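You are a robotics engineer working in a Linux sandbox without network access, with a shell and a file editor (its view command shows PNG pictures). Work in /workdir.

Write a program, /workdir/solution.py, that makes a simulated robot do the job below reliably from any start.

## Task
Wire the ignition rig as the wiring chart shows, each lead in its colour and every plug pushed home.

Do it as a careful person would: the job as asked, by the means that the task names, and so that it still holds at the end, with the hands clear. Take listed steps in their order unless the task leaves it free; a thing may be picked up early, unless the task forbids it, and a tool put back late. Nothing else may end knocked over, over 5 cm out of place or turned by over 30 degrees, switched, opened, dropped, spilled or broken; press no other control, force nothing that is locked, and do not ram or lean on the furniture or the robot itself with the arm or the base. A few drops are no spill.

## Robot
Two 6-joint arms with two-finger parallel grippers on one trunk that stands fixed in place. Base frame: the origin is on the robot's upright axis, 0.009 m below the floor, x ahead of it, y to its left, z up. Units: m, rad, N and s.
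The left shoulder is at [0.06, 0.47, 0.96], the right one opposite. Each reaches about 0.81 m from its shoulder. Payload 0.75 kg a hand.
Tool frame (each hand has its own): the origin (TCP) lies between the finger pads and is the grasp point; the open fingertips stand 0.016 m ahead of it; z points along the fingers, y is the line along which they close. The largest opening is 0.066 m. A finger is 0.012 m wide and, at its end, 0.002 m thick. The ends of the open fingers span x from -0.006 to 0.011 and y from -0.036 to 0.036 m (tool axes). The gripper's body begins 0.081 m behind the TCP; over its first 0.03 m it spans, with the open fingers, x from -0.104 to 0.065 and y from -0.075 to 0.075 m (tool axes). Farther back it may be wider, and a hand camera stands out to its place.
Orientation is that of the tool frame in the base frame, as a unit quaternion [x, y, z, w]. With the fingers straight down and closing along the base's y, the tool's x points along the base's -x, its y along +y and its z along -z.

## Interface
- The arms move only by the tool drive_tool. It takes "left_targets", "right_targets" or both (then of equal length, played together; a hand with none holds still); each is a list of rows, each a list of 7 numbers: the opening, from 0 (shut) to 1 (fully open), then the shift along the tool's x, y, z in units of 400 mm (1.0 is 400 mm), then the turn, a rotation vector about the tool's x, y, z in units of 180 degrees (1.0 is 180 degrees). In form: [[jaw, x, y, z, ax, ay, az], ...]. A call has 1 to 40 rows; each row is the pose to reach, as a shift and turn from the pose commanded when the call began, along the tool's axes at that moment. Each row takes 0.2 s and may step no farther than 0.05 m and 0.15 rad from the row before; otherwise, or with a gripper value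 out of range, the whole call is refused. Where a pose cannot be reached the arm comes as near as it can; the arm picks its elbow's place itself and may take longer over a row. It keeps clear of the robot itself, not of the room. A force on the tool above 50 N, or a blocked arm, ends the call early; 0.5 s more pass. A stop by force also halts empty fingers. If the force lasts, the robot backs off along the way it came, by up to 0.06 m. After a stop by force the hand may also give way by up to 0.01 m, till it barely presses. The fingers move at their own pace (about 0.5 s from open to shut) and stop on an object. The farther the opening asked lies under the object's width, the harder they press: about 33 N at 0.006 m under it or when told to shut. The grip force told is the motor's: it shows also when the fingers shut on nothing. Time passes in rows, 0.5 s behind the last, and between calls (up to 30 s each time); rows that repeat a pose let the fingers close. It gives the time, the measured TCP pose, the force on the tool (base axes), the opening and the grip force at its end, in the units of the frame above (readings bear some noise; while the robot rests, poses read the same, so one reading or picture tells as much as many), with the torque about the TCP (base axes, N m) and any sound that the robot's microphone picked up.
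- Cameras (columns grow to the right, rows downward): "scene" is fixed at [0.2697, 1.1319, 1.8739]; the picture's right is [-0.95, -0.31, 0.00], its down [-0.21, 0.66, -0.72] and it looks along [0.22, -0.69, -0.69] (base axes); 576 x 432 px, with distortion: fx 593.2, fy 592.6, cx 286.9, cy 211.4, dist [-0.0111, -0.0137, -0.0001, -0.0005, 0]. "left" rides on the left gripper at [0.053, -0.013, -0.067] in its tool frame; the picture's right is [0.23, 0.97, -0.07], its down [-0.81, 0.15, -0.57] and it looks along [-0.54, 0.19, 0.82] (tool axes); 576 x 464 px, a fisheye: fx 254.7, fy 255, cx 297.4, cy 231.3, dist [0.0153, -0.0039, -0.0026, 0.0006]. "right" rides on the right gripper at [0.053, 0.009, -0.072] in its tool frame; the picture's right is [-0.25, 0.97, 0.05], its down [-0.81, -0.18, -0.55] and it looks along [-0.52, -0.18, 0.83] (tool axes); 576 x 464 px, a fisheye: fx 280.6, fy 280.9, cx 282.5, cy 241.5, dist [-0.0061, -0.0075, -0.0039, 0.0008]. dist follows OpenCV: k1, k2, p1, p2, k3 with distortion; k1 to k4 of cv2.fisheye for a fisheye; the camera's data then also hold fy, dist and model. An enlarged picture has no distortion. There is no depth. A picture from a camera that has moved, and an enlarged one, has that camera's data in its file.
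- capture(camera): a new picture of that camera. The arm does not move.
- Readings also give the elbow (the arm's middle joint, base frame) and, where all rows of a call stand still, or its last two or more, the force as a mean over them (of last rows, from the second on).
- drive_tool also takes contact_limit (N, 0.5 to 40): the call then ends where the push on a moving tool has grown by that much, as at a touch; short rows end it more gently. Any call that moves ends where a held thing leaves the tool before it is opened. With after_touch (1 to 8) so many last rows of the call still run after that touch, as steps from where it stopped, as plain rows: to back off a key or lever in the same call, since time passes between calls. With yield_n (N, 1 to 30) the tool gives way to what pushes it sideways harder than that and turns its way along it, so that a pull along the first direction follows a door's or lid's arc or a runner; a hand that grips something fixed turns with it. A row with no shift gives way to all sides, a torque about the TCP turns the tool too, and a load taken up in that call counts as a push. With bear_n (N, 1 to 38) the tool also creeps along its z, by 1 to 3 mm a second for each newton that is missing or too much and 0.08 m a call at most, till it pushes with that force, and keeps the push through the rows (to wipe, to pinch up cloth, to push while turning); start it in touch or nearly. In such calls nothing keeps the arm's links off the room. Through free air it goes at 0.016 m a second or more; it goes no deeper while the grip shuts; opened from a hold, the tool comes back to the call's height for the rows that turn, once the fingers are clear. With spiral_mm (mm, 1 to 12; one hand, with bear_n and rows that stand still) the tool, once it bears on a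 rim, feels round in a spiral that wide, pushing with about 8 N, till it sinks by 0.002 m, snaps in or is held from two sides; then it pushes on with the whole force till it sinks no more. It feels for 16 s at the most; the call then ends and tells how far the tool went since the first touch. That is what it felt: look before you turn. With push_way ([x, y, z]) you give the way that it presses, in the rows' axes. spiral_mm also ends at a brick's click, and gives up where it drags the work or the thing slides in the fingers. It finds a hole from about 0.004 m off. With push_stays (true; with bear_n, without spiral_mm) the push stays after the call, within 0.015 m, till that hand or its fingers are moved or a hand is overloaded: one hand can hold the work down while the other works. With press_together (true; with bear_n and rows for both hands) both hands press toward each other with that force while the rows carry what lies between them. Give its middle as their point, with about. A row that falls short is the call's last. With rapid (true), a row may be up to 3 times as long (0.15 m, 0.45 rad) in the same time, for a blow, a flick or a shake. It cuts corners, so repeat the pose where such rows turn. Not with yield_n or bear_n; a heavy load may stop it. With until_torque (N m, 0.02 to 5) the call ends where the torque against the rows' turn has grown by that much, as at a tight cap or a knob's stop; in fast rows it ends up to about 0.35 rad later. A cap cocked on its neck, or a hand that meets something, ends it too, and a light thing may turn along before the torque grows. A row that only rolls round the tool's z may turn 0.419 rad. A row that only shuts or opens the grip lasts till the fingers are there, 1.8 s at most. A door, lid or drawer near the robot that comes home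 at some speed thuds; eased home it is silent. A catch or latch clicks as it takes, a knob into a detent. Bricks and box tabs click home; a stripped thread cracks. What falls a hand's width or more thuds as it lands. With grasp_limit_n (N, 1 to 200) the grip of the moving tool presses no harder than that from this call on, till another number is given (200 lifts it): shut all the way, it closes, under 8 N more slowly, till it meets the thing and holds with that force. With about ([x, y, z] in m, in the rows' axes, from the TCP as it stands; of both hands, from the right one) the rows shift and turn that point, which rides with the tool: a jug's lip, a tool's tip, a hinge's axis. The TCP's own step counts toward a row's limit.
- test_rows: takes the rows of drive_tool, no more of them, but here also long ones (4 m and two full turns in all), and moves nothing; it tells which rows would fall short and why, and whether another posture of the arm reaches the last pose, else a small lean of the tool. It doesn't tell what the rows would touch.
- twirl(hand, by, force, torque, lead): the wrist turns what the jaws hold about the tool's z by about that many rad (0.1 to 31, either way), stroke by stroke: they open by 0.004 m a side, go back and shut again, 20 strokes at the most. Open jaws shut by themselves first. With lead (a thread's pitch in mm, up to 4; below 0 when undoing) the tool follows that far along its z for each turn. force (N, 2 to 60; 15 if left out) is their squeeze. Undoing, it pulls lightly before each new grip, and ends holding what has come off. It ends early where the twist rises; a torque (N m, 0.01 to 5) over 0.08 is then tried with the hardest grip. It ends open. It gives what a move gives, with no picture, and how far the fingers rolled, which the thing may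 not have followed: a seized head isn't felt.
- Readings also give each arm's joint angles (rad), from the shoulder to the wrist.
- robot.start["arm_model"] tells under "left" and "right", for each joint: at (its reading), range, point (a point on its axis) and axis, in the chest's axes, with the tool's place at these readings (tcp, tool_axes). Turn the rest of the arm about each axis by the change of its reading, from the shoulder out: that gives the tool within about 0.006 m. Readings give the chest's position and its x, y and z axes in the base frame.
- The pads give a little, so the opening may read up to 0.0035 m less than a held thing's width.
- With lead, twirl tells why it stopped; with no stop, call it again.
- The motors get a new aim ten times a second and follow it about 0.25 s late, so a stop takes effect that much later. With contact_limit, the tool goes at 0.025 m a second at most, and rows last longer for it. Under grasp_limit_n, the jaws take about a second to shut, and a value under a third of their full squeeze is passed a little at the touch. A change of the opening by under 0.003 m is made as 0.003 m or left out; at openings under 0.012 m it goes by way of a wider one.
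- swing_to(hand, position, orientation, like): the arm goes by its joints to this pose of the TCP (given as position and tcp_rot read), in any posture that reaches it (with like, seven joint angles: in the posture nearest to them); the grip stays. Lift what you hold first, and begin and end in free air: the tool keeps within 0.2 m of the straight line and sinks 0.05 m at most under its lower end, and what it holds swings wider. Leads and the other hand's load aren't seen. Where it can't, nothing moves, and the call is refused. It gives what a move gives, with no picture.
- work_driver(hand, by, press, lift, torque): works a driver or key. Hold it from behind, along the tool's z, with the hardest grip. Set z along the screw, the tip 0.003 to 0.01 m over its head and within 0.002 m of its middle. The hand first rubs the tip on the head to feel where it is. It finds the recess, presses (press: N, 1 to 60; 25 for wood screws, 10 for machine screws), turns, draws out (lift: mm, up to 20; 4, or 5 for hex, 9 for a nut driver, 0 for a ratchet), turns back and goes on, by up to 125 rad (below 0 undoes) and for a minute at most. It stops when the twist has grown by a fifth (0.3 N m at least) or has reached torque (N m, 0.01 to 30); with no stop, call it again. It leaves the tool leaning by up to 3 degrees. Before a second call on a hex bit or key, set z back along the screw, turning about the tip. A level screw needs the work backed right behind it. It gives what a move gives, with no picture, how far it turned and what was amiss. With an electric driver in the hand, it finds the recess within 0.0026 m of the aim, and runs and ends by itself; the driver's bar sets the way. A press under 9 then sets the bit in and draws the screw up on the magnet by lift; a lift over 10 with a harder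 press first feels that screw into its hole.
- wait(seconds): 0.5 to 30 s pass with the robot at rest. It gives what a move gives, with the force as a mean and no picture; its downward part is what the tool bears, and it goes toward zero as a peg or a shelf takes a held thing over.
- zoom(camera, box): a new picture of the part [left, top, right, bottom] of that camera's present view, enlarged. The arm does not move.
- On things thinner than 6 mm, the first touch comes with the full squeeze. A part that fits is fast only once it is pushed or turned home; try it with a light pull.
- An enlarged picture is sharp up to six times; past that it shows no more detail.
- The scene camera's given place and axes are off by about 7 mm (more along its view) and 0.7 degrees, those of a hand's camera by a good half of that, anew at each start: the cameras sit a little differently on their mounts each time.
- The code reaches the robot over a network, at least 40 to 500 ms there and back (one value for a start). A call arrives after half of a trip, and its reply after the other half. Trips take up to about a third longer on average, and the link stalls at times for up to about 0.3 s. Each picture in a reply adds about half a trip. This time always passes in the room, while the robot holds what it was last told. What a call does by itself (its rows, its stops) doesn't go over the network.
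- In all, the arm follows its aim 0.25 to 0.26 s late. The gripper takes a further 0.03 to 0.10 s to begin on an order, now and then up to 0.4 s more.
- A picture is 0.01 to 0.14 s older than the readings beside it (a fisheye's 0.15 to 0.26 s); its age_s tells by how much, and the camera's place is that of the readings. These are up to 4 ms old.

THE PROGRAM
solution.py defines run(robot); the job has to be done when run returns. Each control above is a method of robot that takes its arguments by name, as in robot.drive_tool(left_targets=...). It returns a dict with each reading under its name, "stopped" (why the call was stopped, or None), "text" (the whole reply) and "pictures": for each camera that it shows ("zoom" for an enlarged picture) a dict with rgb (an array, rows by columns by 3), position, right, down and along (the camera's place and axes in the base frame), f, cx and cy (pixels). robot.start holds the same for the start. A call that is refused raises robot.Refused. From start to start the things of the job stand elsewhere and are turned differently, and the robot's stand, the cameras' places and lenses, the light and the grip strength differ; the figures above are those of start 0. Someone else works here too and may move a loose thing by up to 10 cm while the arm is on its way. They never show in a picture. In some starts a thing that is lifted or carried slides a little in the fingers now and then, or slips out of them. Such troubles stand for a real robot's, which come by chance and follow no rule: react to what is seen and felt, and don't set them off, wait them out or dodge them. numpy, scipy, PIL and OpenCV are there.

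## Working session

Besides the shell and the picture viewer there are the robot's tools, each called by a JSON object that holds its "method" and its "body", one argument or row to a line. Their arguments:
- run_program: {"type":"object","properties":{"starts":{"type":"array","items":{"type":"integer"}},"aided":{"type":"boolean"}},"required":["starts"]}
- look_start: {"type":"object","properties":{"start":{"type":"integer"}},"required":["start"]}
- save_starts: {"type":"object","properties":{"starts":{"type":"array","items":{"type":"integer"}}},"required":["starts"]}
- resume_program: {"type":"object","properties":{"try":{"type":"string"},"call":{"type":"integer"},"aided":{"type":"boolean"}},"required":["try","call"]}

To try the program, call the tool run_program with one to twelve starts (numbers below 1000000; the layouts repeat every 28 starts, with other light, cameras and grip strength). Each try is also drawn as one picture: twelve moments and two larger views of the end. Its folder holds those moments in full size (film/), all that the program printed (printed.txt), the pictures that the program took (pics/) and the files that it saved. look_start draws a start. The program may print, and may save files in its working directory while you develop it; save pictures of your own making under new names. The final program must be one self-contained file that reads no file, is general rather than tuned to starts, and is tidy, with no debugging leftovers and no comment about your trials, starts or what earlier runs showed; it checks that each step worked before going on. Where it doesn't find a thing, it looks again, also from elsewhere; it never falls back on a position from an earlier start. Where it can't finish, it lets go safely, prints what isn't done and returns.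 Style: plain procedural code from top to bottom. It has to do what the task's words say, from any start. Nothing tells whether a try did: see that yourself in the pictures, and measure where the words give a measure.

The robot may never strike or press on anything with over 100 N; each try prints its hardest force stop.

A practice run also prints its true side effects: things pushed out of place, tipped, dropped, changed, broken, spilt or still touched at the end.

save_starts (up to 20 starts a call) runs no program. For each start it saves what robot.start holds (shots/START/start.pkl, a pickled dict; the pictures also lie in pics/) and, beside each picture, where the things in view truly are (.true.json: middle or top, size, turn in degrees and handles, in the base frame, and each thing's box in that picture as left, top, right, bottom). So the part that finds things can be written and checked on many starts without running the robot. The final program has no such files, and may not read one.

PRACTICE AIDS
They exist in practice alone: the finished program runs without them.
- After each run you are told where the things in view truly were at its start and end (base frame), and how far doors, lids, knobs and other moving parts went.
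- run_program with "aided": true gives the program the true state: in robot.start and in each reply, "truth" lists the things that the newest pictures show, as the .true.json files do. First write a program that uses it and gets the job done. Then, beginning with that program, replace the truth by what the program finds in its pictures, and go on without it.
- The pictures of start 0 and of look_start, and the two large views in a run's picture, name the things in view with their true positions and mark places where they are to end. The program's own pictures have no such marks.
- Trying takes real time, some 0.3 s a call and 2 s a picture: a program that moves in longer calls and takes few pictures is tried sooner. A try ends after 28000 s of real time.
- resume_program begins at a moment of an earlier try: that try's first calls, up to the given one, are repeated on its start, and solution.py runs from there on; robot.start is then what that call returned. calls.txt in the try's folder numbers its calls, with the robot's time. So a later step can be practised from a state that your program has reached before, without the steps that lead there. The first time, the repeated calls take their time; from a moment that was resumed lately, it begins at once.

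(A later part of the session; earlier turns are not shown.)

```bash
cd /workdir && cat src/55_room.py
```

```text
# ---------------------------------------------------------------- keeping clear

# The rig's parts as upright blocks: middle x and y, half length and width, radius of the corners, top.
BLOCKS = np.array([(-67.5, 0, 143, 201, 0, 22), (0, 0, 67, 187, 0, 104), (46, 0, 14, 180, 0, 114),
                   (-46, 0, 14, 180, 0, 114), (-162.5, 158.6, 32, 25, 0, 73), (-148.4, 71.6, 0, 0, 37, 120),
                   (-148.4, -46.1, 0, 0, 43, 114), (-198, -46.1, 10, 17, 0, 72), (-148.4, -108, 10, 20, 0, 70),
                   *[(x * 1000, y * 1000, 0, 0, 8, z * 1000) for x, y, z in SOCKETS.values()]]) / 1000

# Balls (x, y, z and radius) that fill a finger, with y counted from its pad, and the rest of the hand.
FINGER = np.array([(-4, 1.5, 14, 2.5), (2.5, 1.5, 14, 2.5), (9, 1.5, 14, 2.5), (-7, 2.5, 5, 3.5), (2, 2.5, 5, 3.5),
                   (11, 2.5, 5, 3.5), (-10, 3, -6, 4.5), (2, 4, -6, 5), (13, 3, -6, 4.5), (-14, 4, -19, 6),
                   (1, 6, -19, 7), (16, 4, -19, 6), (-18, 5, -33, 8), (0, 8, -33, 10), (19, 5, -33, 8),
                   (-21, 8, -47, 11), (0, 10, -47, 13), (21, 8, -47, 11), (-14, 10, -63, 18), (14, 10, -63, 18)]) / 1000
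PALM = np.array([*[(x, y, -89, 18) for x in (-6, 6) for y in range(-64, 65, 16)], (-45, 0, -125, 24),
                 *[(x, y, z, 19) for x, z in ((-72, -120), (-100, -112), (-108, -132)) for y in (-9, 9)],
                 (32, 0, -100, 16), (0, 0, -125, 38), (0, 0, -160, 36), (0, 0, -200, 42)]) / 1000

# A lead's length, how long it hangs, and the length over which it bends under its plug's weight.
LEADS = {"red": (0.32, 0.245, 0.05), "blue": (0.245, 0.215, 0.08), "yellow": (0.255, 0.225, 0.04),
         "green": (0.255, 0.225, 0.04)}


def hand_balls(hand):
    """The balls that fill a hand and its camera, in the tool frame."""
    finger = FINGER + [0, max(arms[hand]["jaw"], arms[hand]["opening"]) / 2, 0, 0]
    return np.vstack([finger, finger * [1, -1, 1, 1], PALM, [*placed(mount_of(hand), -UP * 0.013), 0.017]])


def balls(hand, q):
    """Middles and radii of the balls that fill a hand and its forearm."""
    elbow, wrist, _ = chain(hand, q + arms[hand]["errors"][:6])
    parts = hand_balls(hand)
    forearm = wrist[..., None, :] + (elbow - wrist)[..., None, :] * np.linspace(0.12, 1, 8)[:, None]
    return np.concatenate([placed(tool_pose(hand, q), parts[:, :3]), forearm], axis=-2), np.append(parts[:, 3], [0.042] * 8)


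def room_at(points, plugged=None):
    """How far points are from the bench, the rig, its plugs, the chart and the robot's trunk."""
    plugs = [(*SOCKETS[name][:2], 0, 0, plug["radius"], SOCKETS[name][2] + plug["length"] - plug["pin"] - 0.004)
             for name in plugged or job["plugged"] for plug in [PLUGS[plug_for(name)]]]
    blocks = np.vstack([BLOCKS, *plugs]) * size()
    local = (points - job["rig"][:3]) @ about(2, job["rig"][3])
    x, y, z = np.moveaxis(local, -1, 0)
    chart = np.maximum.reduce([0.11 - x + 0.25 * z, -y, z - 0.33])
    trunk = np.maximum(points[..., 0] - 0.17, points[..., 2] - 0.86)
    room = np.minimum(np.minimum.reduce([z, chart, trunk]), 0.09)
    near = (z < 0.27) & (np.abs(y) < 0.3) & (np.abs(x + 0.07) < 0.25)
    beside = length(np.maximum(np.abs(local[near][:, None, :2] - blocks[:, :2]) - blocks[:, 2:4], 0)) - blocks[:, 4]
    above = z[near][:, None] - blocks[:, 5]
    away = np.hypot(np.maximum(beside, 0), np.maximum(above, 0)) + np.minimum(np.maximum(beside, above), 0)
    room[near] = np.minimum(room[near], away.min(axis=1))
    return room


def apart(middles, radii, others, other_radii):
    """The least distance between two sets of balls."""
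    squares = (np.sum(middles ** 2, axis=-1)[..., None] + np.sum(others ** 2, axis=-1)[..., None, :]
               - 2 * middles @ np.swapaxes(others, -1, -2))
    return np.min(np.sqrt(np.abs(squares)) - radii[:, None] - other_radii, axis=(-1, -2), initial=1.0)


def room_for(hand, q):
    middles, radii = balls(hand, q)
    return (room_at(middles) - radii).min(axis=-1)


def held_pose(hand, q=None):
    return tool_pose(hand, q) @ arms[hand]["holds"]["pose"]


def tail_of(kind, T):
    """Where the lead leaves a plug, and which way."""
    return placed(T, -UP * measure(kind, "length")), -T[..., :3, 2]


def holders():
    return [hand for hand in HANDS if arms[hand]["holds"]]


def lead_ends(postures):
    """The tails of the lead in work, for its plugs that are in a hand or in a socket."""
    return ([tail_of(arms[hand]["holds"]["kind"], held_pose(hand, postures.get(hand))) for hand in holders()]
            + [tail_of(plug_for(name), seat_of(name)) for name in job["sockets"] if name in job["plugged"]])


def hanging_end(end):
    """About where a lead that hangs from one tail has its other."""
    (place, way), (_, reach, bend) = end, LEADS[job["colour"]]
    half = angle_between(way, -UP)[..., None] / 2
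    drop = reach * size() - 2 * bend * (1 - np.cos(half))
    return place + unit(way * [1, 1, 0]) * 2 * bend * np.sin(half) - UP * drop, UP


def bow_length(ends, handle):
    (a, from_a), (b, from_b) = ends
    return (length(b - a) + length(b - a + (from_b - from_a) * np.asarray(handle)[..., None])) / 2 + handle


def bow(colour, ends):
    """Points along a lead that bows from one tail to the other."""
    (a, from_a), (b, from_b) = ends
    handle = 0.05
    for _ in range(6):
        handle = np.maximum(handle + 0.8 * (LEADS[colour][0] * size() - bow_length(ends, handle)), 0.02)
    corners = np.stack(np.broadcast_arrays(a, a + from_a * handle[..., None], b + from_b * handle[..., None], b), axis=-2)
    t = np.linspace(0, 1, 19)[:, None]
    return np.hstack([(1 - t) ** 3, 3 * t * (1 - t) ** 2, 3 * t * t * (1 - t), t ** 3]) @ corners


def arch(socket):
    """Points along a socket's lead when both its plugs are home."""
    colour, partner = lead_of(socket)
    return bow(colour, [tail_of(plug_for(name), seat_of(name)) for name in (socket, partner)])


def lead_from(ends):
    """Points along the lead in work when it has these ends, with its plug if one hangs free."""
    if len(ends) == 2:
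        return bow(job["colour"], ends)
    place, way = hanging_end(ends[0])
    place = place + job["hangs off"]
    return np.concatenate([bow(job["colour"], [ends[0], (place, way)]), place[..., None, :] - UP * [[0.025], [0.05]]],
                          axis=-2)


def past_palm(hand, q, lead):
    """How far a lead passes from the body of a hand, on which it could get caught."""
    middles, radii = balls(hand, q)
    return apart(middles[..., 2 * len(FINGER):, :], radii[2 * len(FINGER):], lead, 0)


def room_for_both(postures, hands=None):
    """The room that the arms have from things and from each other, and the slack of the lead they hold."""
    hands = hands or list(postures)
    rooms = [room_for(hand, postures[hand]) for hand in hands]
    rooms += [room_at(held_pose(hand, postures[hand])[..., None, :3, 3])[..., 0] for hand in hands if arms[hand]["holds"]]
    postures = {hand: postures.get(hand, arms[hand]["q"]) for hand in HANDS}
    rooms.append(apart(*balls("left", postures["left"]), *balls("right", postures["right"])) - 0.005)
    ends = lead_ends(postures)
    for k, hand in enumerate(holders()):
        if hand in hands:
            rooms.append(unwound(hand, postures[hand], unit(ends[1 - k][0] - ends[k][0]) if len(ends) == 2 else -UP))
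            rooms.append(past_palm(hand, postures[hand], lead_from(ends)) + 0.005)
            if len(ends) == 2:
                rooms.append(LEADS[job["colour"]][0] * size() - bow_length(ends, 0.055))
    return np.minimum.reduce(np.broadcast_arrays(*rooms))


def unwound(hand, q, onward):
    """How far a lead that runs on this way is from passing to the pin's side and winding round the fingers."""
    pin_side = tool_pose(hand, q)[..., :3, 0] * np.sign(arms[hand]["holds"]["pose"][0, 2])
    return 0.1 * (0.6 - np.sum(onward * pin_side, axis=-1))


def room_from_leads(hand, q):
    """The room that an arm has from the leads on the rig and from one that only the other hand holds."""
    middles, radii = balls(hand, q)
    leads = job["leads"]
    if arms[hand]["holds"]:
        middles = np.concatenate([middles, placed(held_pose(hand, q), -UP * [[0.005], [0.025]])], axis=-2)
        radii = np.append(radii, [0.005, 0.01])
    elif holders():
        leads = np.vstack([leads, lead_from(lead_ends({}))])
    return apart(middles, radii, leads, 0.004)


def room_for_lead(ends):
    """The room that the rig and its leads leave round the lead in work."""
    points = lead_from(ends)
    points[..., 2] = np.maximum(points[..., 2], bench() + 0.06)
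    return np.minimum(room_at(points).min(axis=-1), apart(points, np.zeros(points.shape[-2]), job["leads"], 0))


def route_cost(stops):
    """What a route through these postures costs: a little for its length and much for any lack of room."""
    ways = {hand: np.vstack([way_between(hand, a[hand], b[hand], np.linspace(0, 1, 25))
                             for a, b in zip(stops, stops[1:])]) for hand in stops[0]}
    room = room_for_both(ways)
    cost = 500 * max(min(0.02, room[0], room[-1]) - 0.002 - room.min(), 0)
    for hand, way in ways.items():
        steps = length(np.diff(tool_pose(hand, way)[:, :3, 3], axis=0)) + 0.05 * length(np.diff(way, axis=0))
        cost += steps @ (1 + 300 * np.maximum(0.03 - room_from_leads(hand, way[1:]), 0))
        if arms[hand]["holds"]:
            margin = 0.06 / len(lead_ends({}))
            cost += steps @ (100 * np.maximum(margin - room_for_lead(lead_ends(ways))[1:], 0))
    return cost, room.min() > min(0.006, room[0] - 0.002, room[-1] - 0.002)


def travel(goals, pace=1.0):
    """Take one hand or both to these postures by a route that keeps clear of things."""
    start = {hand: arms[hand]["q"] for hand in goals}
    best = [start, goals]
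    cost, clear = route_cost(best)
    direct = sum(length(gap(tool_pose(hand), tool_pose(hand, q))[:3]) + 0.05 * length(q - start[hand])
                 for hand, q in goals.items())
    if direct < 0.008:
        return
    random = job["chance"]
    for attempt in range(400):
        if clear and cost < direct * 1.1 + 0.02 + attempt * 0.005:
            break
        stops, scatter = best[1:-1], 0.03
        if attempt % 2 == 0 or not stops:
            stops, scatter = [{hand: way_between(hand, start[hand], q, [np.clip(share + random.normal(0, 0.15), 0, 1)])[0]
                               for hand, q in goals.items()} for share in ([0.5], [0.15, 0.85])[attempt % 4 // 2]], 0.07
        stops = [{hand: joints_for(hand, shifted(tool_pose(hand, q), random.normal(UP * (scatter - 0.03) * 1.5, scatter)))
                  for hand, q in stop.items()} for stop in stops]
        if all(ease_of(hand, q) > 0 for stop in stops for hand, q in stop.items()):
            other_cost, other_clear = route_cost([start, *stops, goals])
            if other_cost < cost:
                best, cost, clear = [start, *stops, goals], other_cost, other_clear
    if not clear:
        raise Trouble("no clear way was found for the arms")
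    for stop in best[1:]:
        move(stop, pace)


def merits(hand, poses, least):
    """Postures for choices (first axis) of several stages (second axis), and how good each choice is."""
    q = joints_for(hand, poses)
    ease = ease_of(hand, q).min(axis=1)
    merit = np.full(len(q), -np.inf)
    able = (ease > 0) & (np.ptp(q, axis=1).max(axis=1) < 1.5)
    if able.any():
        room = (room_for(hand, q[able]) - least).min(axis=1)
        merit[able] = np.where(room > 0, 3 * room / (np.abs(room) + 0.005) + np.minimum(ease[able], 0.35) * 4
                               + 40 * np.minimum(room_from_leads(hand, q[able]), 0.03).mean(axis=1)
                               - 0.1 * length(q[able, 0] - arms[hand]["q"]), -np.inf)
    return q, merit


def from_other_arm(hand, q):
    """What it takes from the merit of some choices that they come near the other arm."""
    room = apart(*balls(hand, q), *balls(OTHER[hand], arms[OTHER[hand]]["q"])).min(axis=1)
    return np.where(room > 0.015, 60 * np.minimum(room - 0.04, 0), -np.inf)


def best_of(merit, what):
    """The best choice; after setbacks, one of the better ones."""
    if not np.isfinite(merit).any():
        raise Trouble("there is no room to " + what)
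    return np.argmax(merit + job["chance"].normal(0, 0.1 * min(job["setbacks"], 4), np.shape(merit)))
```

```bash
cd /workdir && cat src/70_handling.py
```

```text
# ---------------------------------------------------------------- taking up a lead

TURNS = np.radians(np.arange(0, 360, 7.5))


def plug_in_hand(kind, angle, ahead=0.004, proud=0.0176):
    """The pose in the tool frame of a plug between the pads, at an angle to the fingers."""
    way = about(1, angle)[..., 2]
    return pose(axes(way, [0, 1, 0]), [0.0025, 0, ahead] + way * (measure(kind, "pin") + proud))


def by_the_pin(kind, angle=1.8):
    """The hold that leaves a plug's body free for the other hand."""
    return plug_in_hand(kind, angle, 0.008, -0.018 if kind == "long" else -0.014)


def width_at(kind, held):
    """How wide a plug is where a hold grips it."""
    by_pin = length(held[:3, 3]) < measure(kind, "pin") + 0.005
    return 2 * measure(kind, "pin radius" if by_pin else "radius")


def hold_for(hand, kind, by_pin):
    return by_the_pin(kind) if by_pin else plug_in_hand(kind, job["parts"][hand]["angle"])


def hold_of(hand):
    """How far a held plug's shoulder stands before the middle of the pads, and its axis beyond it."""
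    holds = arms[hand]["holds"]
    way, tip = holds["pose"][:3, 2], holds["pose"][:3, 3] - PADS
    return tip @ way - measure(holds["kind"], "pin"), np.cross(tip, way)[1] * np.sign(way[0])


def tool_round(T, held, turn):
    """The tool pose that brings a held plug to the pose T, turned about the plug's axis."""
    return T @ pose(about(2, turn), np.zeros(3)) @ np.linalg.inv(held)


def backed(T, by):
    return shifted(T, -T[..., :3, 2] * by)


def watch(hand, target, away, above, bearing=None):
    """Take a hand's camera to a free place at some distance from a target."""
    options = [(eye, back) for turn in TURNS[::2] for scale in (1, 0.8)
               for eye in [target + (UP * above - heading(turn) * away) * scale]
               for back in (-heading(turn + twist) for twist in (0, -0.6, 0.6))]
    eyes, backs = map(np.array, zip(*options))
    q, merit = merits(hand, gaze(hand, eyes, target, backs)[:, None], 0.025)
    merit += 10 * length(eyes - target) + from_other_arm(hand, q)
    if bearing is not None:
        merit += 3 * unit((target - eyes) * [1, 1, 0]) @ bearing
    travel({hand: q[best_of(merit, "look"), 0]})


def close_on(hand, kind, T):
    """Shut the hand on the plug at T and make sure that it holds it."""
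    held = np.linalg.inv(tool_pose(hand)) @ T
    set_jaw(hand, 0.0)
    arms[hand]["holds"] = dict(kind=kind, pose=held)
    if arms[hand]["opening"] < 0.001 or not check_hold(hand):
        arms[hand]["holds"] = None
        raise Trouble("the %s hand did not get hold of its plug" % hand)


def check_hold(hand):
    """See how the plug sits in the hand now; tells whether it was seen. The fingers hide one held by its pin."""
    holds, tool = arms[hand]["holds"], tool_pose(hand)
    level = pose(axes(holds["pose"][:3, 2] * [1, 0, 1], [0, 1, 0]), holds["pose"][:3, 3] * [1, 0, 1])
    if hold_of(hand)[0] < 0:
        holds["pose"] = level
        return arms[hand]["opening"] < 2 * measure(holds["kind"], "pin radius") + 0.001
    view = look(hand, placed(tool @ level, -UP * 0.02), 0.5)
    T, fit = fit_held(view, hand, tool @ level, (0.004, 0.001, 0.004), 0.2)
    if fit < 0.5:
        T, fit = fit_held(view, hand, tool @ level, (0.01, 0.002, 0.01), 0.35)
    if fit > 0.5:
        note_hold(hand, T)
    return fit > 0.5


def note_hold(hand, T):
    held = np.linalg.inv(tool_pose(hand)) @ T
    arms[hand]["holds"]["pose"] = pose(axes(held[:3, 2], [0, 1, 0]), held[:3, 3])


def grasps_on_bench(plug, by_pin):
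    """Tool poses that take a lying plug, with the fingertips just off the bench."""
    kind, way = plug["kind"], plug["pose"][:3, 2]
    T = pose(axes(way, np.cross(way, UP)), plug["pose"][:3, 3])
    poses = np.array([tool_round(T, by_the_pin(kind, sign * angle) if by_pin else plug_in_hand(kind, sign * angle, 0.008, 0.0145),
                                 roll + (sign < 0) * np.pi) for sign in (1, -1)
                      for angle in np.radians(np.arange(90 if by_pin else 54, 127, 6)) for roll in (0, -0.2, 0.2)])
    half = measure(kind, "radius") + 0.007
    tips = placed(poses, [(x, y, 0.016) for x in (-0.006, 0.011) for y in (-half, half)])
    return backed(poses, np.maximum(bench() + 0.0012 - tips[..., 2].min(axis=1), 0)[:, None] / -poses[:, 2:3, 2])


def picked_by_pin(hand, kind):
    """Whether a hand has to pick a plug by its pin for the plug to end in the right hold; hand-overs swap pin and body."""
    own, other = job["parts"][hand], job["parts"][OTHER[hand]]
    return not own["socket"] if kind == own["kind"] else bool(other["socket"])


def grasp_merits(hand, plug, others):
    """Postures above and at each grasp of a lying plug, and how good each grasp is."""
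    kind, part = plug["kind"], job["parts"][hand]
    by_pin = picked_by_pin(hand, kind)
    grasps = grasps_on_bench(plug, by_pin)
    q, merit = merits(hand, np.stack([shifted(grasps, UP * 0.05), shifted(grasps, UP * 0.012), grasps], axis=1),
                      np.array([0.008, 0.003, -0.006]))
    near = [placed(other["pose"], -UP * back) for other in others if other is not plug for back in (0.01, 0.025, 0.04)]
    crowding = apart(*balls(hand, q[:, 2]), np.reshape(near, (-1, 3)), 0.01)
    held = np.linalg.inv(grasps) @ plug["pose"]
    shallow = np.cross(held[:, :3, 3] - PADS, held[:, :3, 2])[:, 1] * np.sign(held[:, 0, 2])
    ready = np.abs(np.arctan2(held[:, 0, 2], held[:, 2, 2]) - part["angle"]) < 0.08
    merit += 1.0 * ready * (kind == part["kind"]) - (kind != part["kind"]) - by_pin * (1 if kind == "long" else 3)
    return q, merit + 150 * np.minimum(crowding, 0.004) - 300 * shallow - 3 * np.abs(grasps[:, 2, 1])


def pick_up(hand, plug, others):
    """Take a plug from the bench."""
    kind = plug["kind"]
    set_jaw(hand, 2 * measure(kind, "radius") + 0.014)
    q, merit = grasp_merits(hand, plug, others)
    choice = best_of(merit, "take a plug from the bench")
    travel({hand: q[choice, 0]})
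    for height, reach in ((0.018, 0.008), (0, 0.003)):
        view = look(hand, grip_point(plug), 0.45)
        T, fit = fit_plug(view, kind, plug["pose"], spread_of(plug["pose"], (0.01, 0.01, 0.002), 0.1), reach)
        if fit < 0.5 or colour_of(view, kind, T) != plug["colour"]:
            raise Trouble("a plug is no longer where it was seen")
        plug = dict(plug, pose=T)
        move_to(hand, shifted(grasps_on_bench(plug, picked_by_pin(hand, kind))[choice], UP * height), within=0.002, pace=0.4)
    close_on(hand, kind, plug["pose"])
    move_to(hand, shifted(tool_pose(hand), UP * 0.05), pace=0.5)
    spot = placed(plug["pose"], -UP * 0.14)
    hold_up(hand, [spot + unit((arms[hand]["shoulder"] - spot) * [1, 1, 0]) * by for by in (0, 0.05, -0.05, 0.1, 0.16)])
    check_hold(hand)


def hold_up(hand, spots, facing=np.zeros(3)):
    """Let the held lead hang over one of some spots of the bench, the first if it can be, and best leave the hand this way."""
    kind, held = arms[hand]["holds"]["kind"], arms[hand]["holds"]["pose"]
    places = np.array([spot + UP * z for spot in spots for z in (0.18, 0.22)])
    leans = [np.zeros(3)] + [heading(turn) * lean for turn in TURNS[::4] for lean in (0.3, 0.6, 0.9, 1.2)]
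    R = np.array([rotation(lean) @ axes(-UP, heading(turn)) for lean in leans for turn in TURNS[::3]])
    below = hanging_end(tail_of(kind, pose(R, np.zeros(3)) @ held))[0]
    T = pose(R, places[:, None] - below).reshape(-1, 4, 4)
    q, merit = merits(hand, T[:, None], 0.03)
    end = tail_of(kind, T @ held)
    job["hangs off"] = np.zeros(3)
    merit += (4 * T[:, 2, 3] - 1.5 * end[1][:, 2] + unit(end[1] * [1, 1, 0]) @ facing - 0.3 * length(q[:, 0] - arms[hand]["q"])
              - 15 * np.repeat(length((places - spots[0])[:, :2]), len(R)) + 40 * np.minimum(room_for_lead([end]), 0.08))
    free = (unwound(hand, q[:, 0], -UP) > 0.02) & (T[:, 2, 3] > bench() + LEADS[job["colour"]][0] * size() + 0.06)
    travel({hand: q[best_of(np.where(free, merit, -np.inf), "hold a lead up"), 0]}, 0.7)


def look_at_plug(hand, plug, reach):
    far = length(grip_point(plug) - (tool_pose(hand) @ mount_of(hand))[:3, 3])
    return look(hand, placed(plug["pose"], -UP * 0.025), (0.035 + reach) / far), far


def at_rest(hand, plug, reach):
    """Watch a plug that no hand holds until it is still; gives it as it then is."""
    last = None
    for attempt in range(12):
        view, far = look_at_plug(hand, plug, reach)
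        T, fit = fit_free(view, plug["kind"], plug["pose"], reach)
        seen = dict(plug, pose=T) if fit > 0.62 else None
        if seen and last and length(grip_point(seen) - grip_point(last)) < 0.012 * far:
            return seen
        if seen:
            plug = dict(plug, pose=nudged(plug["pose"], gap(plug["pose"], T) / 2))
        else:
            reach = min(reach + 0.008, 0.03)
        last = seen
        wait(0.5 if seen and attempt % 2 == 0 else 1.7)
    raise Trouble("a plug is not seen at rest")


def in_other_hand(hand, plug, reach):
    """The plug that the other hand holds, as this hand sees it."""
    by_pin = hold_of(OTHER[hand])[0] < 0
    T, fit = fit_held(look_at_plug(hand, plug, reach)[0], OTHER[hand], plug["pose"], reach / 2, 0.2 if by_pin else 0.04)
    if fit > 0.5:
        return dict(plug, pose=T)
    if reach > 0.005:
        raise Trouble("the plug in the %s hand is not seen" % OTHER[hand])
    return plug


def grasps_in_air(hand, T, held, lead, margin=0.025):
    """Postures before and at the grasps all round a plug, and their merit."""
    grasps = tool_round(T, held, TURNS)
    q, merit = merits(hand, np.stack([backed(grasps, 0.06), grasps], axis=1), 0.012)
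    return q, merit + 150 * np.minimum(past_palm(hand, q[:, 1], lead) - margin, 0)


def take(hand, plug, held, before, see, play):
    """Go from the posture before a plug onto it by sight, with this much play in the jaws, and shut them."""
    kind = plug["kind"]
    travel({hand: before}, 0.7)
    set_jaw(hand, width_at(kind, held) + play)
    for reach in (0.012, 0.004, 0.004, 0.004):
        plug = see(hand, plug, reach)
        grasp = pose(axes(plug["pose"][:3, 2], tool_pose(hand, before)[:3, 1]), plug["pose"][:3, 3]) @ np.linalg.inv(held)
        miss = gap(tool_pose(hand), grasp)
        if length(miss[:3]) < 0.0017 and length(miss[3:]) < 0.07:
            break
        if room_for_both({hand: joints_for(hand, grasp)}) < -0.009:
            raise Trouble("a plug is not where there is room to take it")
        if length(miss[:2]) > 0.004 and miss[2] > 0.04:
            move_to(hand, backed(grasp, 0.035), pace=0.4)
        move_to(hand, grasp, within=0.0015, pace=0.4)
    if play > 0.012:
        set_jaw(hand, width_at(kind, held) + 0.007)
    close_on(hand, kind, plug["pose"])


def see_hanging(hand):
    """Find the plug that hangs from the other hand."""
    holder, kind = OTHER[hand], job["parts"][hand]["kind"]
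    near = lead_from(lead_ends({}))[-2]
    out = np.arctan2(*(near - arms[hand]["shoulder"])[1::-1])
    for turn, above in ((0.3, 0.1), (0.7, 0.14), (-0.3, 0.06)):
        watch(hand, near, 0.28, above, heading(out + turn * SIDE[hand]))
        wait(2)
        check_hold(holder)
        plug = plug_in_air(look(hand, near, 0.6), kind, job["colour"], near)
        if plug:
            plug = at_rest(hand, plug, 0.015)
            job["hangs off"] = tail_of(kind, plug["pose"])[0] - hanging_end(lead_ends({})[0])[0]
            return plug
    raise Trouble("the hanging plug is not seen")


def take_hanging(hand):
    """Have the other hand hold the lead up before the rig, and take the plug that hangs down."""
    holder, part = OTHER[hand], job["parts"][hand]
    spot, along = on_rig([-0.29, 0, 0]), heading(job["rig"][3] + np.pi / 2)
    travel({hand: rest_posture(hand)})
    hold_up(holder, [spot + along * (SIDE[holder] * y - spot[1]) for y in (0.03, 0.09, -0.03)], -2 * SIDE[holder] * along)
    set_jaw(hand, JAW_SPAN)
    plug = see_hanging(hand)
    held = plug_in_hand(part["kind"], max(part["angle"], 1.12)) if part["socket"] else by_the_pin(part["kind"])
    tail, way = tail_of(part["kind"], plug["pose"])
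    leads = [lead_from(lead_ends({}) + [(tail, unit(way * [bulge, bulge, 1]))]) for bulge in (1, 1.8)]
    q, merit = grasps_in_air(hand, plug["pose"], held, np.vstack(leads), 0.045)
    merit += from_other_arm(hand, q) + tool_pose(hand, q[:, 1])[:, :3, 2] @ tool_pose(hand)[:3, 2]
    take(hand, plug, held, q[best_of(merit, "take the hanging plug"), 0], at_rest, 0.024)
    job["hung"] = {hand: arms[hand]["q"] for hand in HANDS}


def let_go(hand, wider):
    """Open the hand a little and draw it back."""
    arms[hand]["holds"] = None
    set_jaw(hand, arms[hand]["opening"] + wider)
    draw_back(hand)


def draw_back(hand):
    q = joints_for(hand, backed(tool_pose(hand), np.arange(0, 0.075, 0.01)[:, None]))
    room = room_for_both({hand: q})
    free = np.cumprod((ease_of(hand, q) > -0.05) & (room > min(room[0], 0.005) - 0.003)).sum()
    if free > 1:
        move({hand: q[free - 1]}, 0.4)


def let_hang():
    """Go back to where the hanging plug was taken, and let it hang again."""
    travel(job["hung"], 0.7)
    let_go(min(HANDS, key=lambda hand: tool_pose(hand)[2, 3]), 0.04)


def meeting_places(kind, fixed):
    """Poses of a plug at which the hands might meet, with the lead's other end fixed or free."""
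    poses = []
    for turn in TURNS[::3]:
        for lean in (0.6, 1.0, 1.4, 1.8):
            way = heading(turn) * np.sin(lean) - UP * np.cos(lean)
            if fixed:
                reach = 0.62 * LEADS[job["colour"]][0] * size()
                tails = [fixed[0][0] + reach * (heading(turn + aside) * np.cos(rise) + UP * np.sin(rise))
                         for rise in (lean / 2, lean / 2 + 0.35) for aside in (-0.7, 0, 0.7)]
            else:
                tails = [[on_rig([-0.28, 0, 0])[0] + x, 0, bench() + z] + way * [0.05, 0, 0]
                         for x in (-0.02, 0.03) for z in (0.33, 0.39, 0.45)]
            poses += [pose(axes(way, UP), tail + way * measure(kind, "length")) for tail in tails]
    return poses


def hand_over(hand):
    """Give this hand the plug that the other holds: the pin if that holds the body, else the body."""
    giver = OTHER[hand]
    kind, given = arms[giver]["holds"]["kind"], arms[giver]["holds"]["pose"]
    held = hold_for(hand, kind, hold_of(giver)[0] > 0)
    job["hangs off"] = np.zeros(3)
    set_jaw(hand, width_at(kind, held) + 0.011)
    fingers = 2 * len(FINGER)
    own, others = hand_balls(hand), hand_balls(giver)
    round_plug = placed(tool_round(given, held, TURNS), own[:, :3])
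    close = apart(round_plug[:, :fingers], own[:fingers, 3], others[:, :3], others[:, 3])
    wide = apart(round_plug[:, fingers:], own[fingers:, 3], others[:, :3], others[:, 3])
    spacing = np.where((close > -0.001) & (wide > 0.025), 400 * np.minimum(close, 0.004) + 30 * np.minimum(wide, 0.05), -np.inf)
    spacing = np.array([np.roll(spacing, k) for k in range(len(TURNS))])
    fixed = lead_ends({})[1:]
    options = []
    for T in [held_pose(giver)] + meeting_places(kind, fixed):
        ends = [tail_of(kind, T)] + fixed
        q, merit = grasps_in_air(hand, T, held, lead_from(ends))
        if np.isfinite(merit).any():
            giving, other_merit = grasps_in_air(giver, T, given, lead_from(ends))
            other_merit += 200 * np.minimum(room_for_both({giver: giving[:, 1], hand: rest_posture(hand)}, [giver]) - 0.02, 0)
            total = other_merit[:, None] + merit + spacing + 60 * min(room_for_lead(ends), 0.05)
            k, j = np.unravel_index(total.argmax(), total.shape)
            options.append((total[k, j] - 5 * length(T[:3, 3] - held_pose(giver)[:3, 3]), giving[k, 1], q[j]))
    merit = [total + 200 * min(apart(*balls(hand, q[0]), *balls(giver, giving)) - 0.025, 0) for total, giving, q in options]
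    _, giving, q = options[best_of(merit, "hand a plug over")]
    if room_for_both({giver: way_between(giver, arms[giver]["q"], giving, np.linspace(0, 1, 25))}).min() < 0.012:
        travel({hand: rest_posture(hand)})
    travel({giver: giving}, 0.7)
    check_hold(giver)
    take(hand, dict(kind=kind, pose=held_pose(giver)), held, q[0], in_other_hand, 0.011)
    let_go(giver, 0.012)
    check_hold(hand)
```

```bash
cd /workdir && cat src/80_plugging.py src/85_plan.py src/90_main.py; cat dev/dbg.py
```

```text
# ---------------------------------------------------------------- plugging in

STIFFNESS = np.array([100, 240, 235, 50, 100, 20])  # of the joints, N m / rad
ROOM_TO_PLUG = np.array([0.008, 0.002, -0.001, 0.002, 0.008])  # that the hand needs at each stage


def over_socket(hand, socket, turn, height):
    """The tool pose that has the held plug's tip upright at a height over a socket's mouth."""
    mouth = pose(seat_of(socket)[:3, :3], on_rig(SOCKETS[socket]) + UP * height)
    return tool_round(mouth, arms[hand]["holds"]["pose"], turn)


def ways_in(hand, socket):
    """For each turn about a socket the postures before it, over it, at home and drawn back, and their merit."""
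    over = over_socket(hand, socket, TURNS, 0.008)
    home = over_socket(hand, socket, TURNS, -measure(plug_for(socket), "pin"))
    poses = np.stack([shifted(backed(over, 0.04), UP * 0.02), over, home, backed(home, 0.03), backed(home, 0.07)], axis=1)
    q, merit = merits(hand, poses, ROOM_TO_PLUG)
    lead = arch(socket)
    merit += 100 * np.minimum(unwound(hand, q[:, 2], unit(lead[-1] - lead[0])) - 0.025, 0)
    merit += 60 * np.minimum(past_palm(hand, q[:, 2], lead) - 0.02, 0)
    return q, merit + 60 * np.minimum(room_from_leads(hand, q[:, 1:]).min(axis=1), 0.025)


def with_twist(merit):
    """A turn is only as good as those next to it, since the plug is twisted as it goes in."""
    return np.minimum.reduce([np.roll(merit, k, axis=-1) for k in (-1, 0, 1)])


def sits_well(hand):
    """Whether a hand holds the plug that is its part, and in a way that will do for it."""
    part, holds = job["parts"][hand], arms[hand]["holds"]
    proud, shallow = hold_of(hand)
    if holds["kind"] != part["kind"] or not part["socket"]:
        return holds["kind"] == part["kind"] and proud < 0
    angle = np.arctan2(holds["pose"][0, 2], holds["pose"][2, 2])
    return (0.012 < proud < 0.026 and shallow < 0.008 and 0.65 < angle < (1.08 if part["kind"] == "long" else 1.37)
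            and with_twist(ways_in(hand, part["socket"])[1]).max() > part["merit"] - 2 - 0.5 * job["setbacks"])


def bring_one(hand, socket):
    q, merit = ways_in(hand, socket)
    choice = best_of(with_twist(merit) + 200 * np.minimum(room_for_both({hand: q[:, 0]}) - 0.008, 0), "reach the " + socket)
    travel({hand: q[choice, 0]}, 0.6)
    return TURNS[choice]


def bring_both(hand, socket):
    """Bring a hand before its socket, and the other to wait where the lead is slack."""
    other, partner = OTHER[hand], lead_of(socket)[1]
    q, merit = ways_in(hand, socket)
    merit = with_twist(merit)
    reach = 0.62 * LEADS[job["colour"]][0] * size()
    waiting = np.array([pose(axes(-UP * np.cos(lean) - heading(turn + aside) * np.sin(lean), heading(turn + aside)),
                             on_rig(SOCKETS[socket]) + UP * 0.04 + reach * (heading(turn) * np.cos(rise) + UP * np.sin(rise)))
                        for turn in TURNS[::2] for rise in (0.1, 0.4, 0.7) for aside in (-1, 0, 1) for lean in (0.4, 0.8)])
    other_q, other_merit = merits(other, waiting[:, None], 0.015)
    other_merit -= 10 * length((waiting[:, :3, 3] - on_rig(SOCKETS[partner])) * [1, 1, 0])
    other_q, other_merit = other_q[np.isfinite(other_merit)], other_merit[np.isfinite(other_merit)]
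    choices = np.argsort(-merit)[:6]
    rooms = np.array([np.minimum(room_for_both({hand: q[k, [0, 2, 4]], other: other_q}, [other]).min(axis=1), 0.035)
                      for k in choices])
    total = np.where(rooms > 0.008, merit[choices, None] + 0.5 * other_merit + 100 * rooms, -np.inf)
    k, j = np.unravel_index(best_of(total, "bring a lead to the rig"), total.shape)
    travel({hand: q[choices[k], 0], other: other_q[j, 0]}, 0.7)
    return TURNS[choices[k]]


def mouth_by_sight(hand, socket):
    """Where a socket's mouth is by the hand's own readings, as its camera sees the rig now."""
    mouth = on_rig(SOCKETS[socket])
    view = look(hand, mouth, 0.7)
    assumed = view["pose"]
    marks = locate(view)
    return placed(assumed @ np.linalg.inv(view["pose"]), mouth), marks


def steer(hand, socket, turn, mouth, height, pace=0.3):
    move_to(hand, shifted(over_socket(hand, socket, turn, height), mouth - on_rig(SOCKETS[socket])), pace=pace)
    return held_pose(hand)[:3, 3] - mouth


def bear(hand, socket, turn, mouth, force, twists=0):
    """Press the held plug straight down (or pull it up) with about this force, twisting it to and fro.

    Gives where its tip then is from the mouth.
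    """
    arm = arms[hand]
    tip = held_pose(hand)[:3, 3]
    turns = turn + 0.1 * np.sin(np.arange(8 * twists + 1) * np.pi / 4)
    T = shifted(over_socket(hand, socket, turns, tip[2] - mouth[2]), mouth - on_rig(SOCKETS[socket]))
    q, way = joints_for(hand, T[0]), joints_for(hand, shifted(T, -UP * 0.002 * np.sign(force)))
    load = np.concatenate([-UP, np.cross(tip - tool_pose(hand)[:3, 3], -UP)]) * force
    arm["going"] = np.clip((way[0] - q) / 0.0008, -1, 1)
    sag, friction = sag_and_friction(hand, q)
    way += sag + arm["trim"][0] + friction * arm["going"] + joint_effects(hand, q).T @ load / STIFFNESS
    send({hand: [arm["command"] + (way[0] - arm["command"]) * share for share in (0.35, 0.7)] + [*way, way[-1]]})
    return held_pose(hand)[:3, 3] - mouth


def find_hole(hand, socket, turn):
    """Set the pin's tip into the socket's mouth; gives where the mouth is by the hand's readings."""
    mouth = on_rig(SOCKETS[socket])
    for attempt in range(8):
        steer(hand, socket, turn, mouth, 0.008)
        check_hold(hand)
        mouth, _ = mouth_by_sight(hand, socket)
        mouth = mouth + heading(attempt * 2.4) * 0.0015 * (attempt > 1)
        for height in (0.005, 0.0035, 0.0025, 0.002, 0.0015, 0.0012, 0.001):
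            if length(steer(hand, socket, turn, mouth, height)[:2]) < 0.0007 and height < 0.004:
                break
        tip = steer(hand, socket, turn, mouth, -0.003)
        if tip[2] > -0.0018:
            tip = bear(hand, socket, turn, mouth, 1.5)
        if tip[2] < -0.0018 and length(tip[:2]) < 0.003:
            return mouth + tip * [1, 1, 0]
    raise Trouble("the hole of the %s was not found" % socket)


def grip_anew(hand, socket, turn, mouth):
    """Take a fresh hold of a plug that stands in its socket."""
    holds = arms[hand]["holds"]
    height = bear(hand, socket, turn, mouth, 0)[2]
    set_jaw(hand, arms[hand]["opening"] + 0.009)
    holds["pose"] = plug_in_hand(holds["kind"], np.arccos(holds["pose"][2, 2]))
    for _ in range(2):
        steer(hand, socket, turn, mouth, height)
    close_on(hand, holds["kind"], held_pose(hand))


def push_home(hand, socket, turn, mouth):
    """Push and twist a plug in until it snaps home, or is seen to be all the way in and goes no deeper."""
    pin = measure(plug_for(socket), "pin")
    force, depth = 7, 0
    for _ in range(24):
        tip = bear(hand, socket, turn, mouth, force, 2 * (depth > 0.006 and force < 21))
        if "snap" in job["heard"] and -tip[2] > pin - 0.003:
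            return True
        check_hold(hand)
        before, depth = depth, mouth[2] - held_pose(hand)[2, 3]
        if depth > pin and force > 24:
            return True
        if depth > 0.006:
            mouth = mouth + (held_pose(hand)[:3, 3] - mouth) * [0.7, 0.7, 0]
            if placed(np.linalg.inv(arms[hand]["holds"]["pose"]), [0.011, 0, 0.016])[2] > -pin - 0.0005:
                grip_anew(hand, socket, turn, mouth)
        if depth - before < 0.0012 or force < 11:
            if force > 30:
                break
            force += 2 if force < 21 else 4
    return False


def as_it_stands(hand, socket):
    """The hand's turn about a socket in which its plug stands, and where the mouth is by its readings."""
    T = held_pose(hand)
    R = seat_of(socket)[:3, :3].T @ T[:3, :3]
    return np.arctan2(R[1, 0], R[0, 0]), np.append(T[:2, 3], on_rig(SOCKETS[socket])[2])


def draw_out(hand, socket):
    """Pull the held plug straight out of a socket."""
    turn, mouth = as_it_stands(hand, socket)
    for force in (4, 7, 9, 11, 11, 13, 13, 15, 15, 18, 18, 21, 24, 27, 30):
        if bear(hand, socket, turn, mouth, -force, 1)[2] > -0.003:
            steer(hand, socket, turn, mouth, 0.02)
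            return
    bear(hand, socket, turn, mouth, 0)
    raise Trouble("the plug sticks in the " + socket)


def take_seated(hand, socket):
    """Take hold of a plug that stands in a socket."""
    kind = plug_for(socket)
    held = hold_for(hand, kind, False)
    set_jaw(hand, width_at(kind, held) + 0.007)
    job["plugged"].remove(socket)
    arms[hand]["holds"] = dict(kind=kind, pose=held)
    q, merit = ways_in(hand, socket)
    arms[hand]["holds"] = None
    job["plugged"].append(socket)
    choice = best_of(with_twist(merit), "reach the " + socket)
    take(hand, dict(kind=kind, pose=seat_of(socket)), held, q[choice, 4], at_rest, 0.007)
    job["plugged"].remove(socket)


def pull_out(hand, socket):
    take_seated(hand, socket)
    draw_out(hand, socket)


def plug_in(hand, socket, turn):
    mouth = find_hole(hand, socket, turn)
    if not push_home(hand, socket, turn, mouth):
        raise Trouble("the plug does not go home in the " + socket)
    job["plugged"].append(socket)
    bear(hand, socket, turn, held_pose(hand)[:3, 3], 0)
    let_go(hand, 0.009)
    look(hand, on_rig(SOCKETS[socket]), 0.7)
    travel({hand: rest_posture(hand)})


# ---------------------------------------------------------------- planning

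GRIP_ANGLES = np.radians([43, 48, 56, 65, 72])  # between the fingers and the pin


def ways_past_others(hand, socket):
    """The merit of each grip angle and turn at a socket of the bare rig, and what each lead in place takes from it."""
    kind = plug_for(socket)
    bare, losses = np.zeros((len(GRIP_ANGLES), len(TURNS))), np.zeros((len(WIRING), len(GRIP_ANGLES), len(TURNS)))
    as_it_is = dict(arms[hand])
    for k, angle in enumerate(GRIP_ANGLES):
        arms[hand].update(jaw=0, opening=2 * measure(kind, "radius") + 0.004,
                          holds=dict(kind=kind, pose=plug_in_hand(kind, angle)))
        q, merit = ways_in(hand, socket)
        bare[k] = merit - 25 * (angle - (0.82 if kind == "long" else 1.15)) ** 2
        able = np.isfinite(merit)
        middles, radii = balls(hand, q[able])
        for n, (_, *sockets) in enumerate(WIRING):
            if socket not in sockets and able.any():
                room = ((room_at(middles, sockets) - radii).min(axis=-1) - ROOM_TO_PLUG).min(axis=1)
                from_lead = apart(middles, radii, arch(sockets[0]), 0.004).min(axis=1)
                losses[n, k, able] = (np.where(room > 0, 400 * np.maximum(0.005 - room, 0), np.inf)
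                                      + 100 * np.maximum(0.025 - from_lead, 0))
    arms[hand] = as_it_is
    return bare, losses


def plan_wiring():
    """The order of the leads, with the hand and the grip angle for each socket, that leaves the hands most room."""
    ways = {(hand, socket): ways_past_others(hand, socket) for hand in HANDS for socket in SOCKETS}
    plans = {frozenset(): (0, [])}
    for _ in WIRING:
        longer = {}
        for done, (cost, steps) in plans.items():
            for n in set(range(len(WIRING))) - done:
                colour, *sockets = WIRING[n]
                ends = [[], []]
                for k, socket in enumerate(sockets):
                    for hand in HANDS:
                        bare, losses = ways[hand, socket]
                        merit = with_twist(bare - losses[list(done)].sum(axis=0)).max(axis=1)
                        ends[k].append(dict(hand=hand, socket=socket, kind=plug_for(socket), merit=merit.max(),
                                            angle=GRIP_ANGLES[merit.argmax()]))
                for second in ends[0]:
                    for first in ends[1]:
                        total = (cost + sum(np.exp(1.5 - max(end["merit"], -9) / 2) for end in (first, second))
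                                 - 0.3 * (first["kind"] == "bullet") * len(done)
                                 + (first["hand"] == second["hand"]) * (0.3 if colour == "red" else 3))
                        if total < longer.get(done | {n}, [np.inf])[0]:
                            longer[done | {n}] = (total, steps + [(colour, first, second)])
        plans = longer
    return plans.popitem()[1][1]


# ---------------------------------------------------------------- the job

BESIDE_RIG = [(-0.08, 0.33), (-0.24, 0.33), (-0.29, 0.06), (0.03, 0.33), (-0.14, 0.48), (-0.29, -0.1), (-0.3, 0.45)]


def find_plug():
    """Look round the rig for a plug of the lead in work that a hand can take: gives hand, plug and plugs near it."""
    colour = job["colour"]
    hands = sorted(HANDS, key=lambda hand: (not job["parts"][hand]["socket"], job["parts"][hand]["kind"] != "long"))
    first = {"red": 0, "blue": 2}.get(colour, 1)
    if colour in ("yellow", "green"):
        hands = HANDS[::1 if colour == "yellow" else -1]
    places = [(hand, on_rig([x, y * SIDE[hand], 0])) for x, y in [BESIDE_RIG[first]] + BESIDE_RIG for hand in hands]
    for hand, plug in job["lying"]:
        if plug["colour"] == colour:
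            places.insert(int(hand != hands[0]), (hand, grip_point(plug)))
    for hand, target in places:
        travel({OTHER[hand]: rest_posture(OTHER[hand])})
        set_jaw(hand, JAW_SPAN)
        watch(hand, target, 0.05, 0.33)
        plugs = plugs_on_bench(look(hand, target, 0.7), PLUGS)
        set_jaw(hand, 0.034)
        rated = [(grasp_merits(hand, plug, plugs)[1].max(), plug) for plug in plugs if plug["colour"] == colour]
        merit, plug = max(rated, key=lambda item: item[0], default=(-np.inf, None))
        job["lying"] = ([(hand, other) for other in plugs if other is not plug]
                        + [item for item in job["lying"] if length(grip_point(item[1]) - target) > 0.2])
        if np.isfinite(merit):
            return hand, plug, plugs
    raise Trouble("no %s lead was found" % colour)


def next_step(first, second):
    """Do what comes next for a lead, by what the hands hold and what is plugged in."""
    part = second if first["socket"] in job["plugged"] else first
    hand, socket = part["hand"], part["socket"]
    job["parts"] = {hand: part, OTHER[hand]: second if second["hand"] != hand else dict(second, socket=None)}
    if not holders():
        if part is second:
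            job["parts"][first["hand"]] = first
            pull_out(first["hand"], first["socket"])
        else:
            pick_up(*find_plug())
    elif len(holders()) == 2:
        if sits_well(hand):
            plug_in(hand, socket, bring_both(hand, socket))
        else:
            let_hang()
    elif part is second and holders() == [hand] and sits_well(hand):
        plug_in(hand, socket, bring_one(hand, socket))
    elif part is first and sits_well(holders()[0]):
        take_hanging(OTHER[holders()[0]])
    else:
        hand_over(OTHER[holders()[0]])


def recover():
    """After a setback: take the empty hands out of the way and see what the others hold."""
    for hand in HANDS:
        if not arms[hand]["holds"]:
            let_go(hand, 0.01)
            travel({hand: rest_posture(hand)})
    for hand in holders():
        check_hold(hand)
        if sunk(held_pose(hand)[None, :3, 3])[0]:
            draw_out(hand, min(job["sockets"], key=lambda socket: length(seat_of(socket)[:3, 3] - held_pose(hand)[:3, 3])))


def wire(colour, first, second):
    job.update(colour=colour, sockets=[first["socket"], second["socket"]], setbacks=0)
    troubled = False
    for _ in range(16):
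        try:
            if troubled:
                troubled = False
                recover()
            if second["socket"] in job["plugged"]:
                job["leads"] = np.vstack([job["leads"], arch(first["socket"])])
                return
            next_step(first, second)
        except (Trouble, job["robot"].Refused) as trouble:
            note(trouble)
            troubled = True
            job["setbacks"] += 1
    raise Trouble("loop")


def note(trouble):
    print("Setback with the %s lead: %s." % (job["colour"], trouble))


def run(robot):
    begin(robot)
    find_rig()
    for hand in HANDS:
        calibrate_arm(hand)
    for step in plan_wiring():
        wire(*step)

# ---- practice-only logging
import pickle as _pk, time as _tm, traceback as _tb
np.set_printoptions(precision=4,suppress=True,linewidth=200)
_T0=_tm.time();_N=[0,0.0,None]
def log(*a):
    with open('log.txt','a') as f: print('[%d %.0fs r%.0f]'%(_N[0],_N[1],_tm.time()-_T0),*a,file=f)
def _rec(kind,**k):
    with open('log.pkl','ab') as f: _pk.dump(dict(kind=kind,n=_N[0],t=_N[1],**k),f)
class _Proxy:
    def __init__(s,r): s._r=r;s.start=r.start;s.Refused=r.Refused
    def __getattr__(s,name):
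        def f(**k):
            r=getattr(s._r,name)(**k);_N[0]+=1;_N[1]=r.get('time_s',_N[1]);_N[2]=r.get('truth',_N[2])
            if 'time_s' in r:
                _rec('call',name=name,reply={a:b for a,b in r.items() if a not in('pictures','text')})
                extra=[l for l in r['text'].split('\n') if not l.startswith(('time_s','left_','right_','chest','stops so','left j','right j'))]
                if extra: log('TEXT',extra)
            return r
        return f
def _state():
    import copy
    return copy.deepcopy(({k:v for k,v in job.items() if k not in('robot','sightings')},{h:{k:(v if k!='lens' else {a:(b if a!='rgb' else np.zeros(b.shape[:2]+(0,))) for a,b in v.items()}) for k,v in arms[h].items()} for h in arms}))
_look=look
def look(hand,target,spread):
    import sys
    v=_look(hand,target,spread);fr=sys._getframe(1);who=[]
    while fr and fr.f_code.co_name!='run':
        if not fr.f_code.co_name.startswith('_'): who.append(fr.f_code.co_name)
        fr=fr.f_back
    v['n']=_N[0]
    _rec('view',who=who,target=target,spread=spread,state=_state(),truth=_N[2],view={k:(x if k!='rgb' else cv2.imencode('.png',x)[1]) for k,x in v.items() if k in('rgb','f','centre','pose','hand','q','n','opening')})
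    return v
_send=send
def send(commands,**o):
    r=_send(commands,**o);_rec('send',arms={h:{k:np.copy(arms[h][k]) for k in('q','command','going','trim','force','opening')} for h in commands});return r
_run=run
def run(robot):
    try: _run(_Proxy(robot))
    except Exception: log("\n".join(l for l in _tb.format_exc().split("\n") if not l.startswith("    ") and ", in _w" not in l))
    finally: log('END real %.0f cpu %.0f'%(_tm.time()-_T0,_tm.process_time()));_rec('end',state=_state(),truth=_N[2])
def mark(name): _rec('mark',name=name,state=_state(),truth=_N[2]);log('MARK',name)
def resume_from(robot,run,name):
    with open('/workdir/runs/%s/log.pkl'%run,'rb') as f:
        while True:
            r=_pk.load(f)
            if r['kind']=='mark' and (r['name']==name or r['n']==name): break
    j,a=r['state'];job.clear();job.update(j,robot=robot,sightings=[]);arms.clear();arms.update(a);_N[0]=r['n'];_N[1]=r['t']
def _trace(name,after=None,before=None):
    f=globals().get(name)
    if f is None: return
    def _w(*a,**k):
        if before: before(*a,**k)
        r=f(*a,**k)
        if after: after(r,*a,**k)
        return r
    globals()[name]=_w
def note(t): log('TROUBLE',t,[f.name for f in _tb.extract_tb(t.__traceback__) if f.name[0]!='_'][1:])
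def _mm(v): return ' '.join('%.1f'%x for x in np.ravel(v)*1000)
def _f(v): return ' '.join('%.1f'%x for x in np.ravel(v))
for _n in('find_plug','pick_up','hold_up','take_hanging','let_hang','bring_both','plug_in','push_home','hand_over','wire','lay_down','pull_out','check_all'):
    _trace(_n,before=lambda *a,_n=_n,**k:mark(_n+' '+' '.join(x for x in a if isinstance(x,str))))
def _held(r,h):
    H=arms[h]['holds']['pose'];log(' hold',h,'seen' if r else 'UNSEEN',_FIT.pop() if _FIT else '',_mm(H[:3,3]),'phi %.1f'%np.degrees(np.arctan2(H[0,2],H[2,2])),'open',_mm(arms[h]['opening']),'proud/shallow',_mm(hold_of(h)))
_FIT=[]
_trace('best_fit',lambda r,*a:_FIT.__setitem__(slice(None),['%.2f'%r[1]]))
_trace('check_hold',_held,lambda h:_FIT.clear())
_trace('in_other_hand',lambda r,h,p,reach:log('  other',_FIT,_mm(gap(held_pose(OTHER[h]),r['pose']))))
_trace('steer',lambda r,h,s,t,m,z,*a,**k:log('  steer',_mm(z),'->',_mm(r),'F',_f(arms[h]['force'])))
_trace('bear',lambda r,h,s,t,m,z,*a,**k:log('  bear',z,'->',_mm(r),'F',_f(arms[h]['force']),'tilt',_f(np.degrees(held_pose(h)[:2,2]))))
_trace('mouth_by_sight',lambda r,h,s:log('  mouth',_mm(r[0]-on_rig(SOCKETS[s])),len(r[1]),s in r[1]))
_trace('see_hanging',lambda r,h:log('  hangs off',job['colour'],_mm(job['hangs off']),'tail',lead_ends({})[0]))
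_trace('plan_wiring',lambda r:log('PLAN',' | '.join('%s %s:%s %.0f, %s:%s %.0f'%(c,a['hand'][0],a['socket'],np.degrees(a['angle']),b['hand'][0],b['socket'],np.degrees(b['angle'])) for c,a,b in r)))
_trace('at_rest',lambda r,*a:log('  rest',r['pose'][:3,3],r['pose'][:3,2].round(2)))
_trace('plugs_on_bench',lambda r,*a:log('  seen',[(p['colour'],p['kind'],round(float(p['fit']),2)) for p in r]))
```

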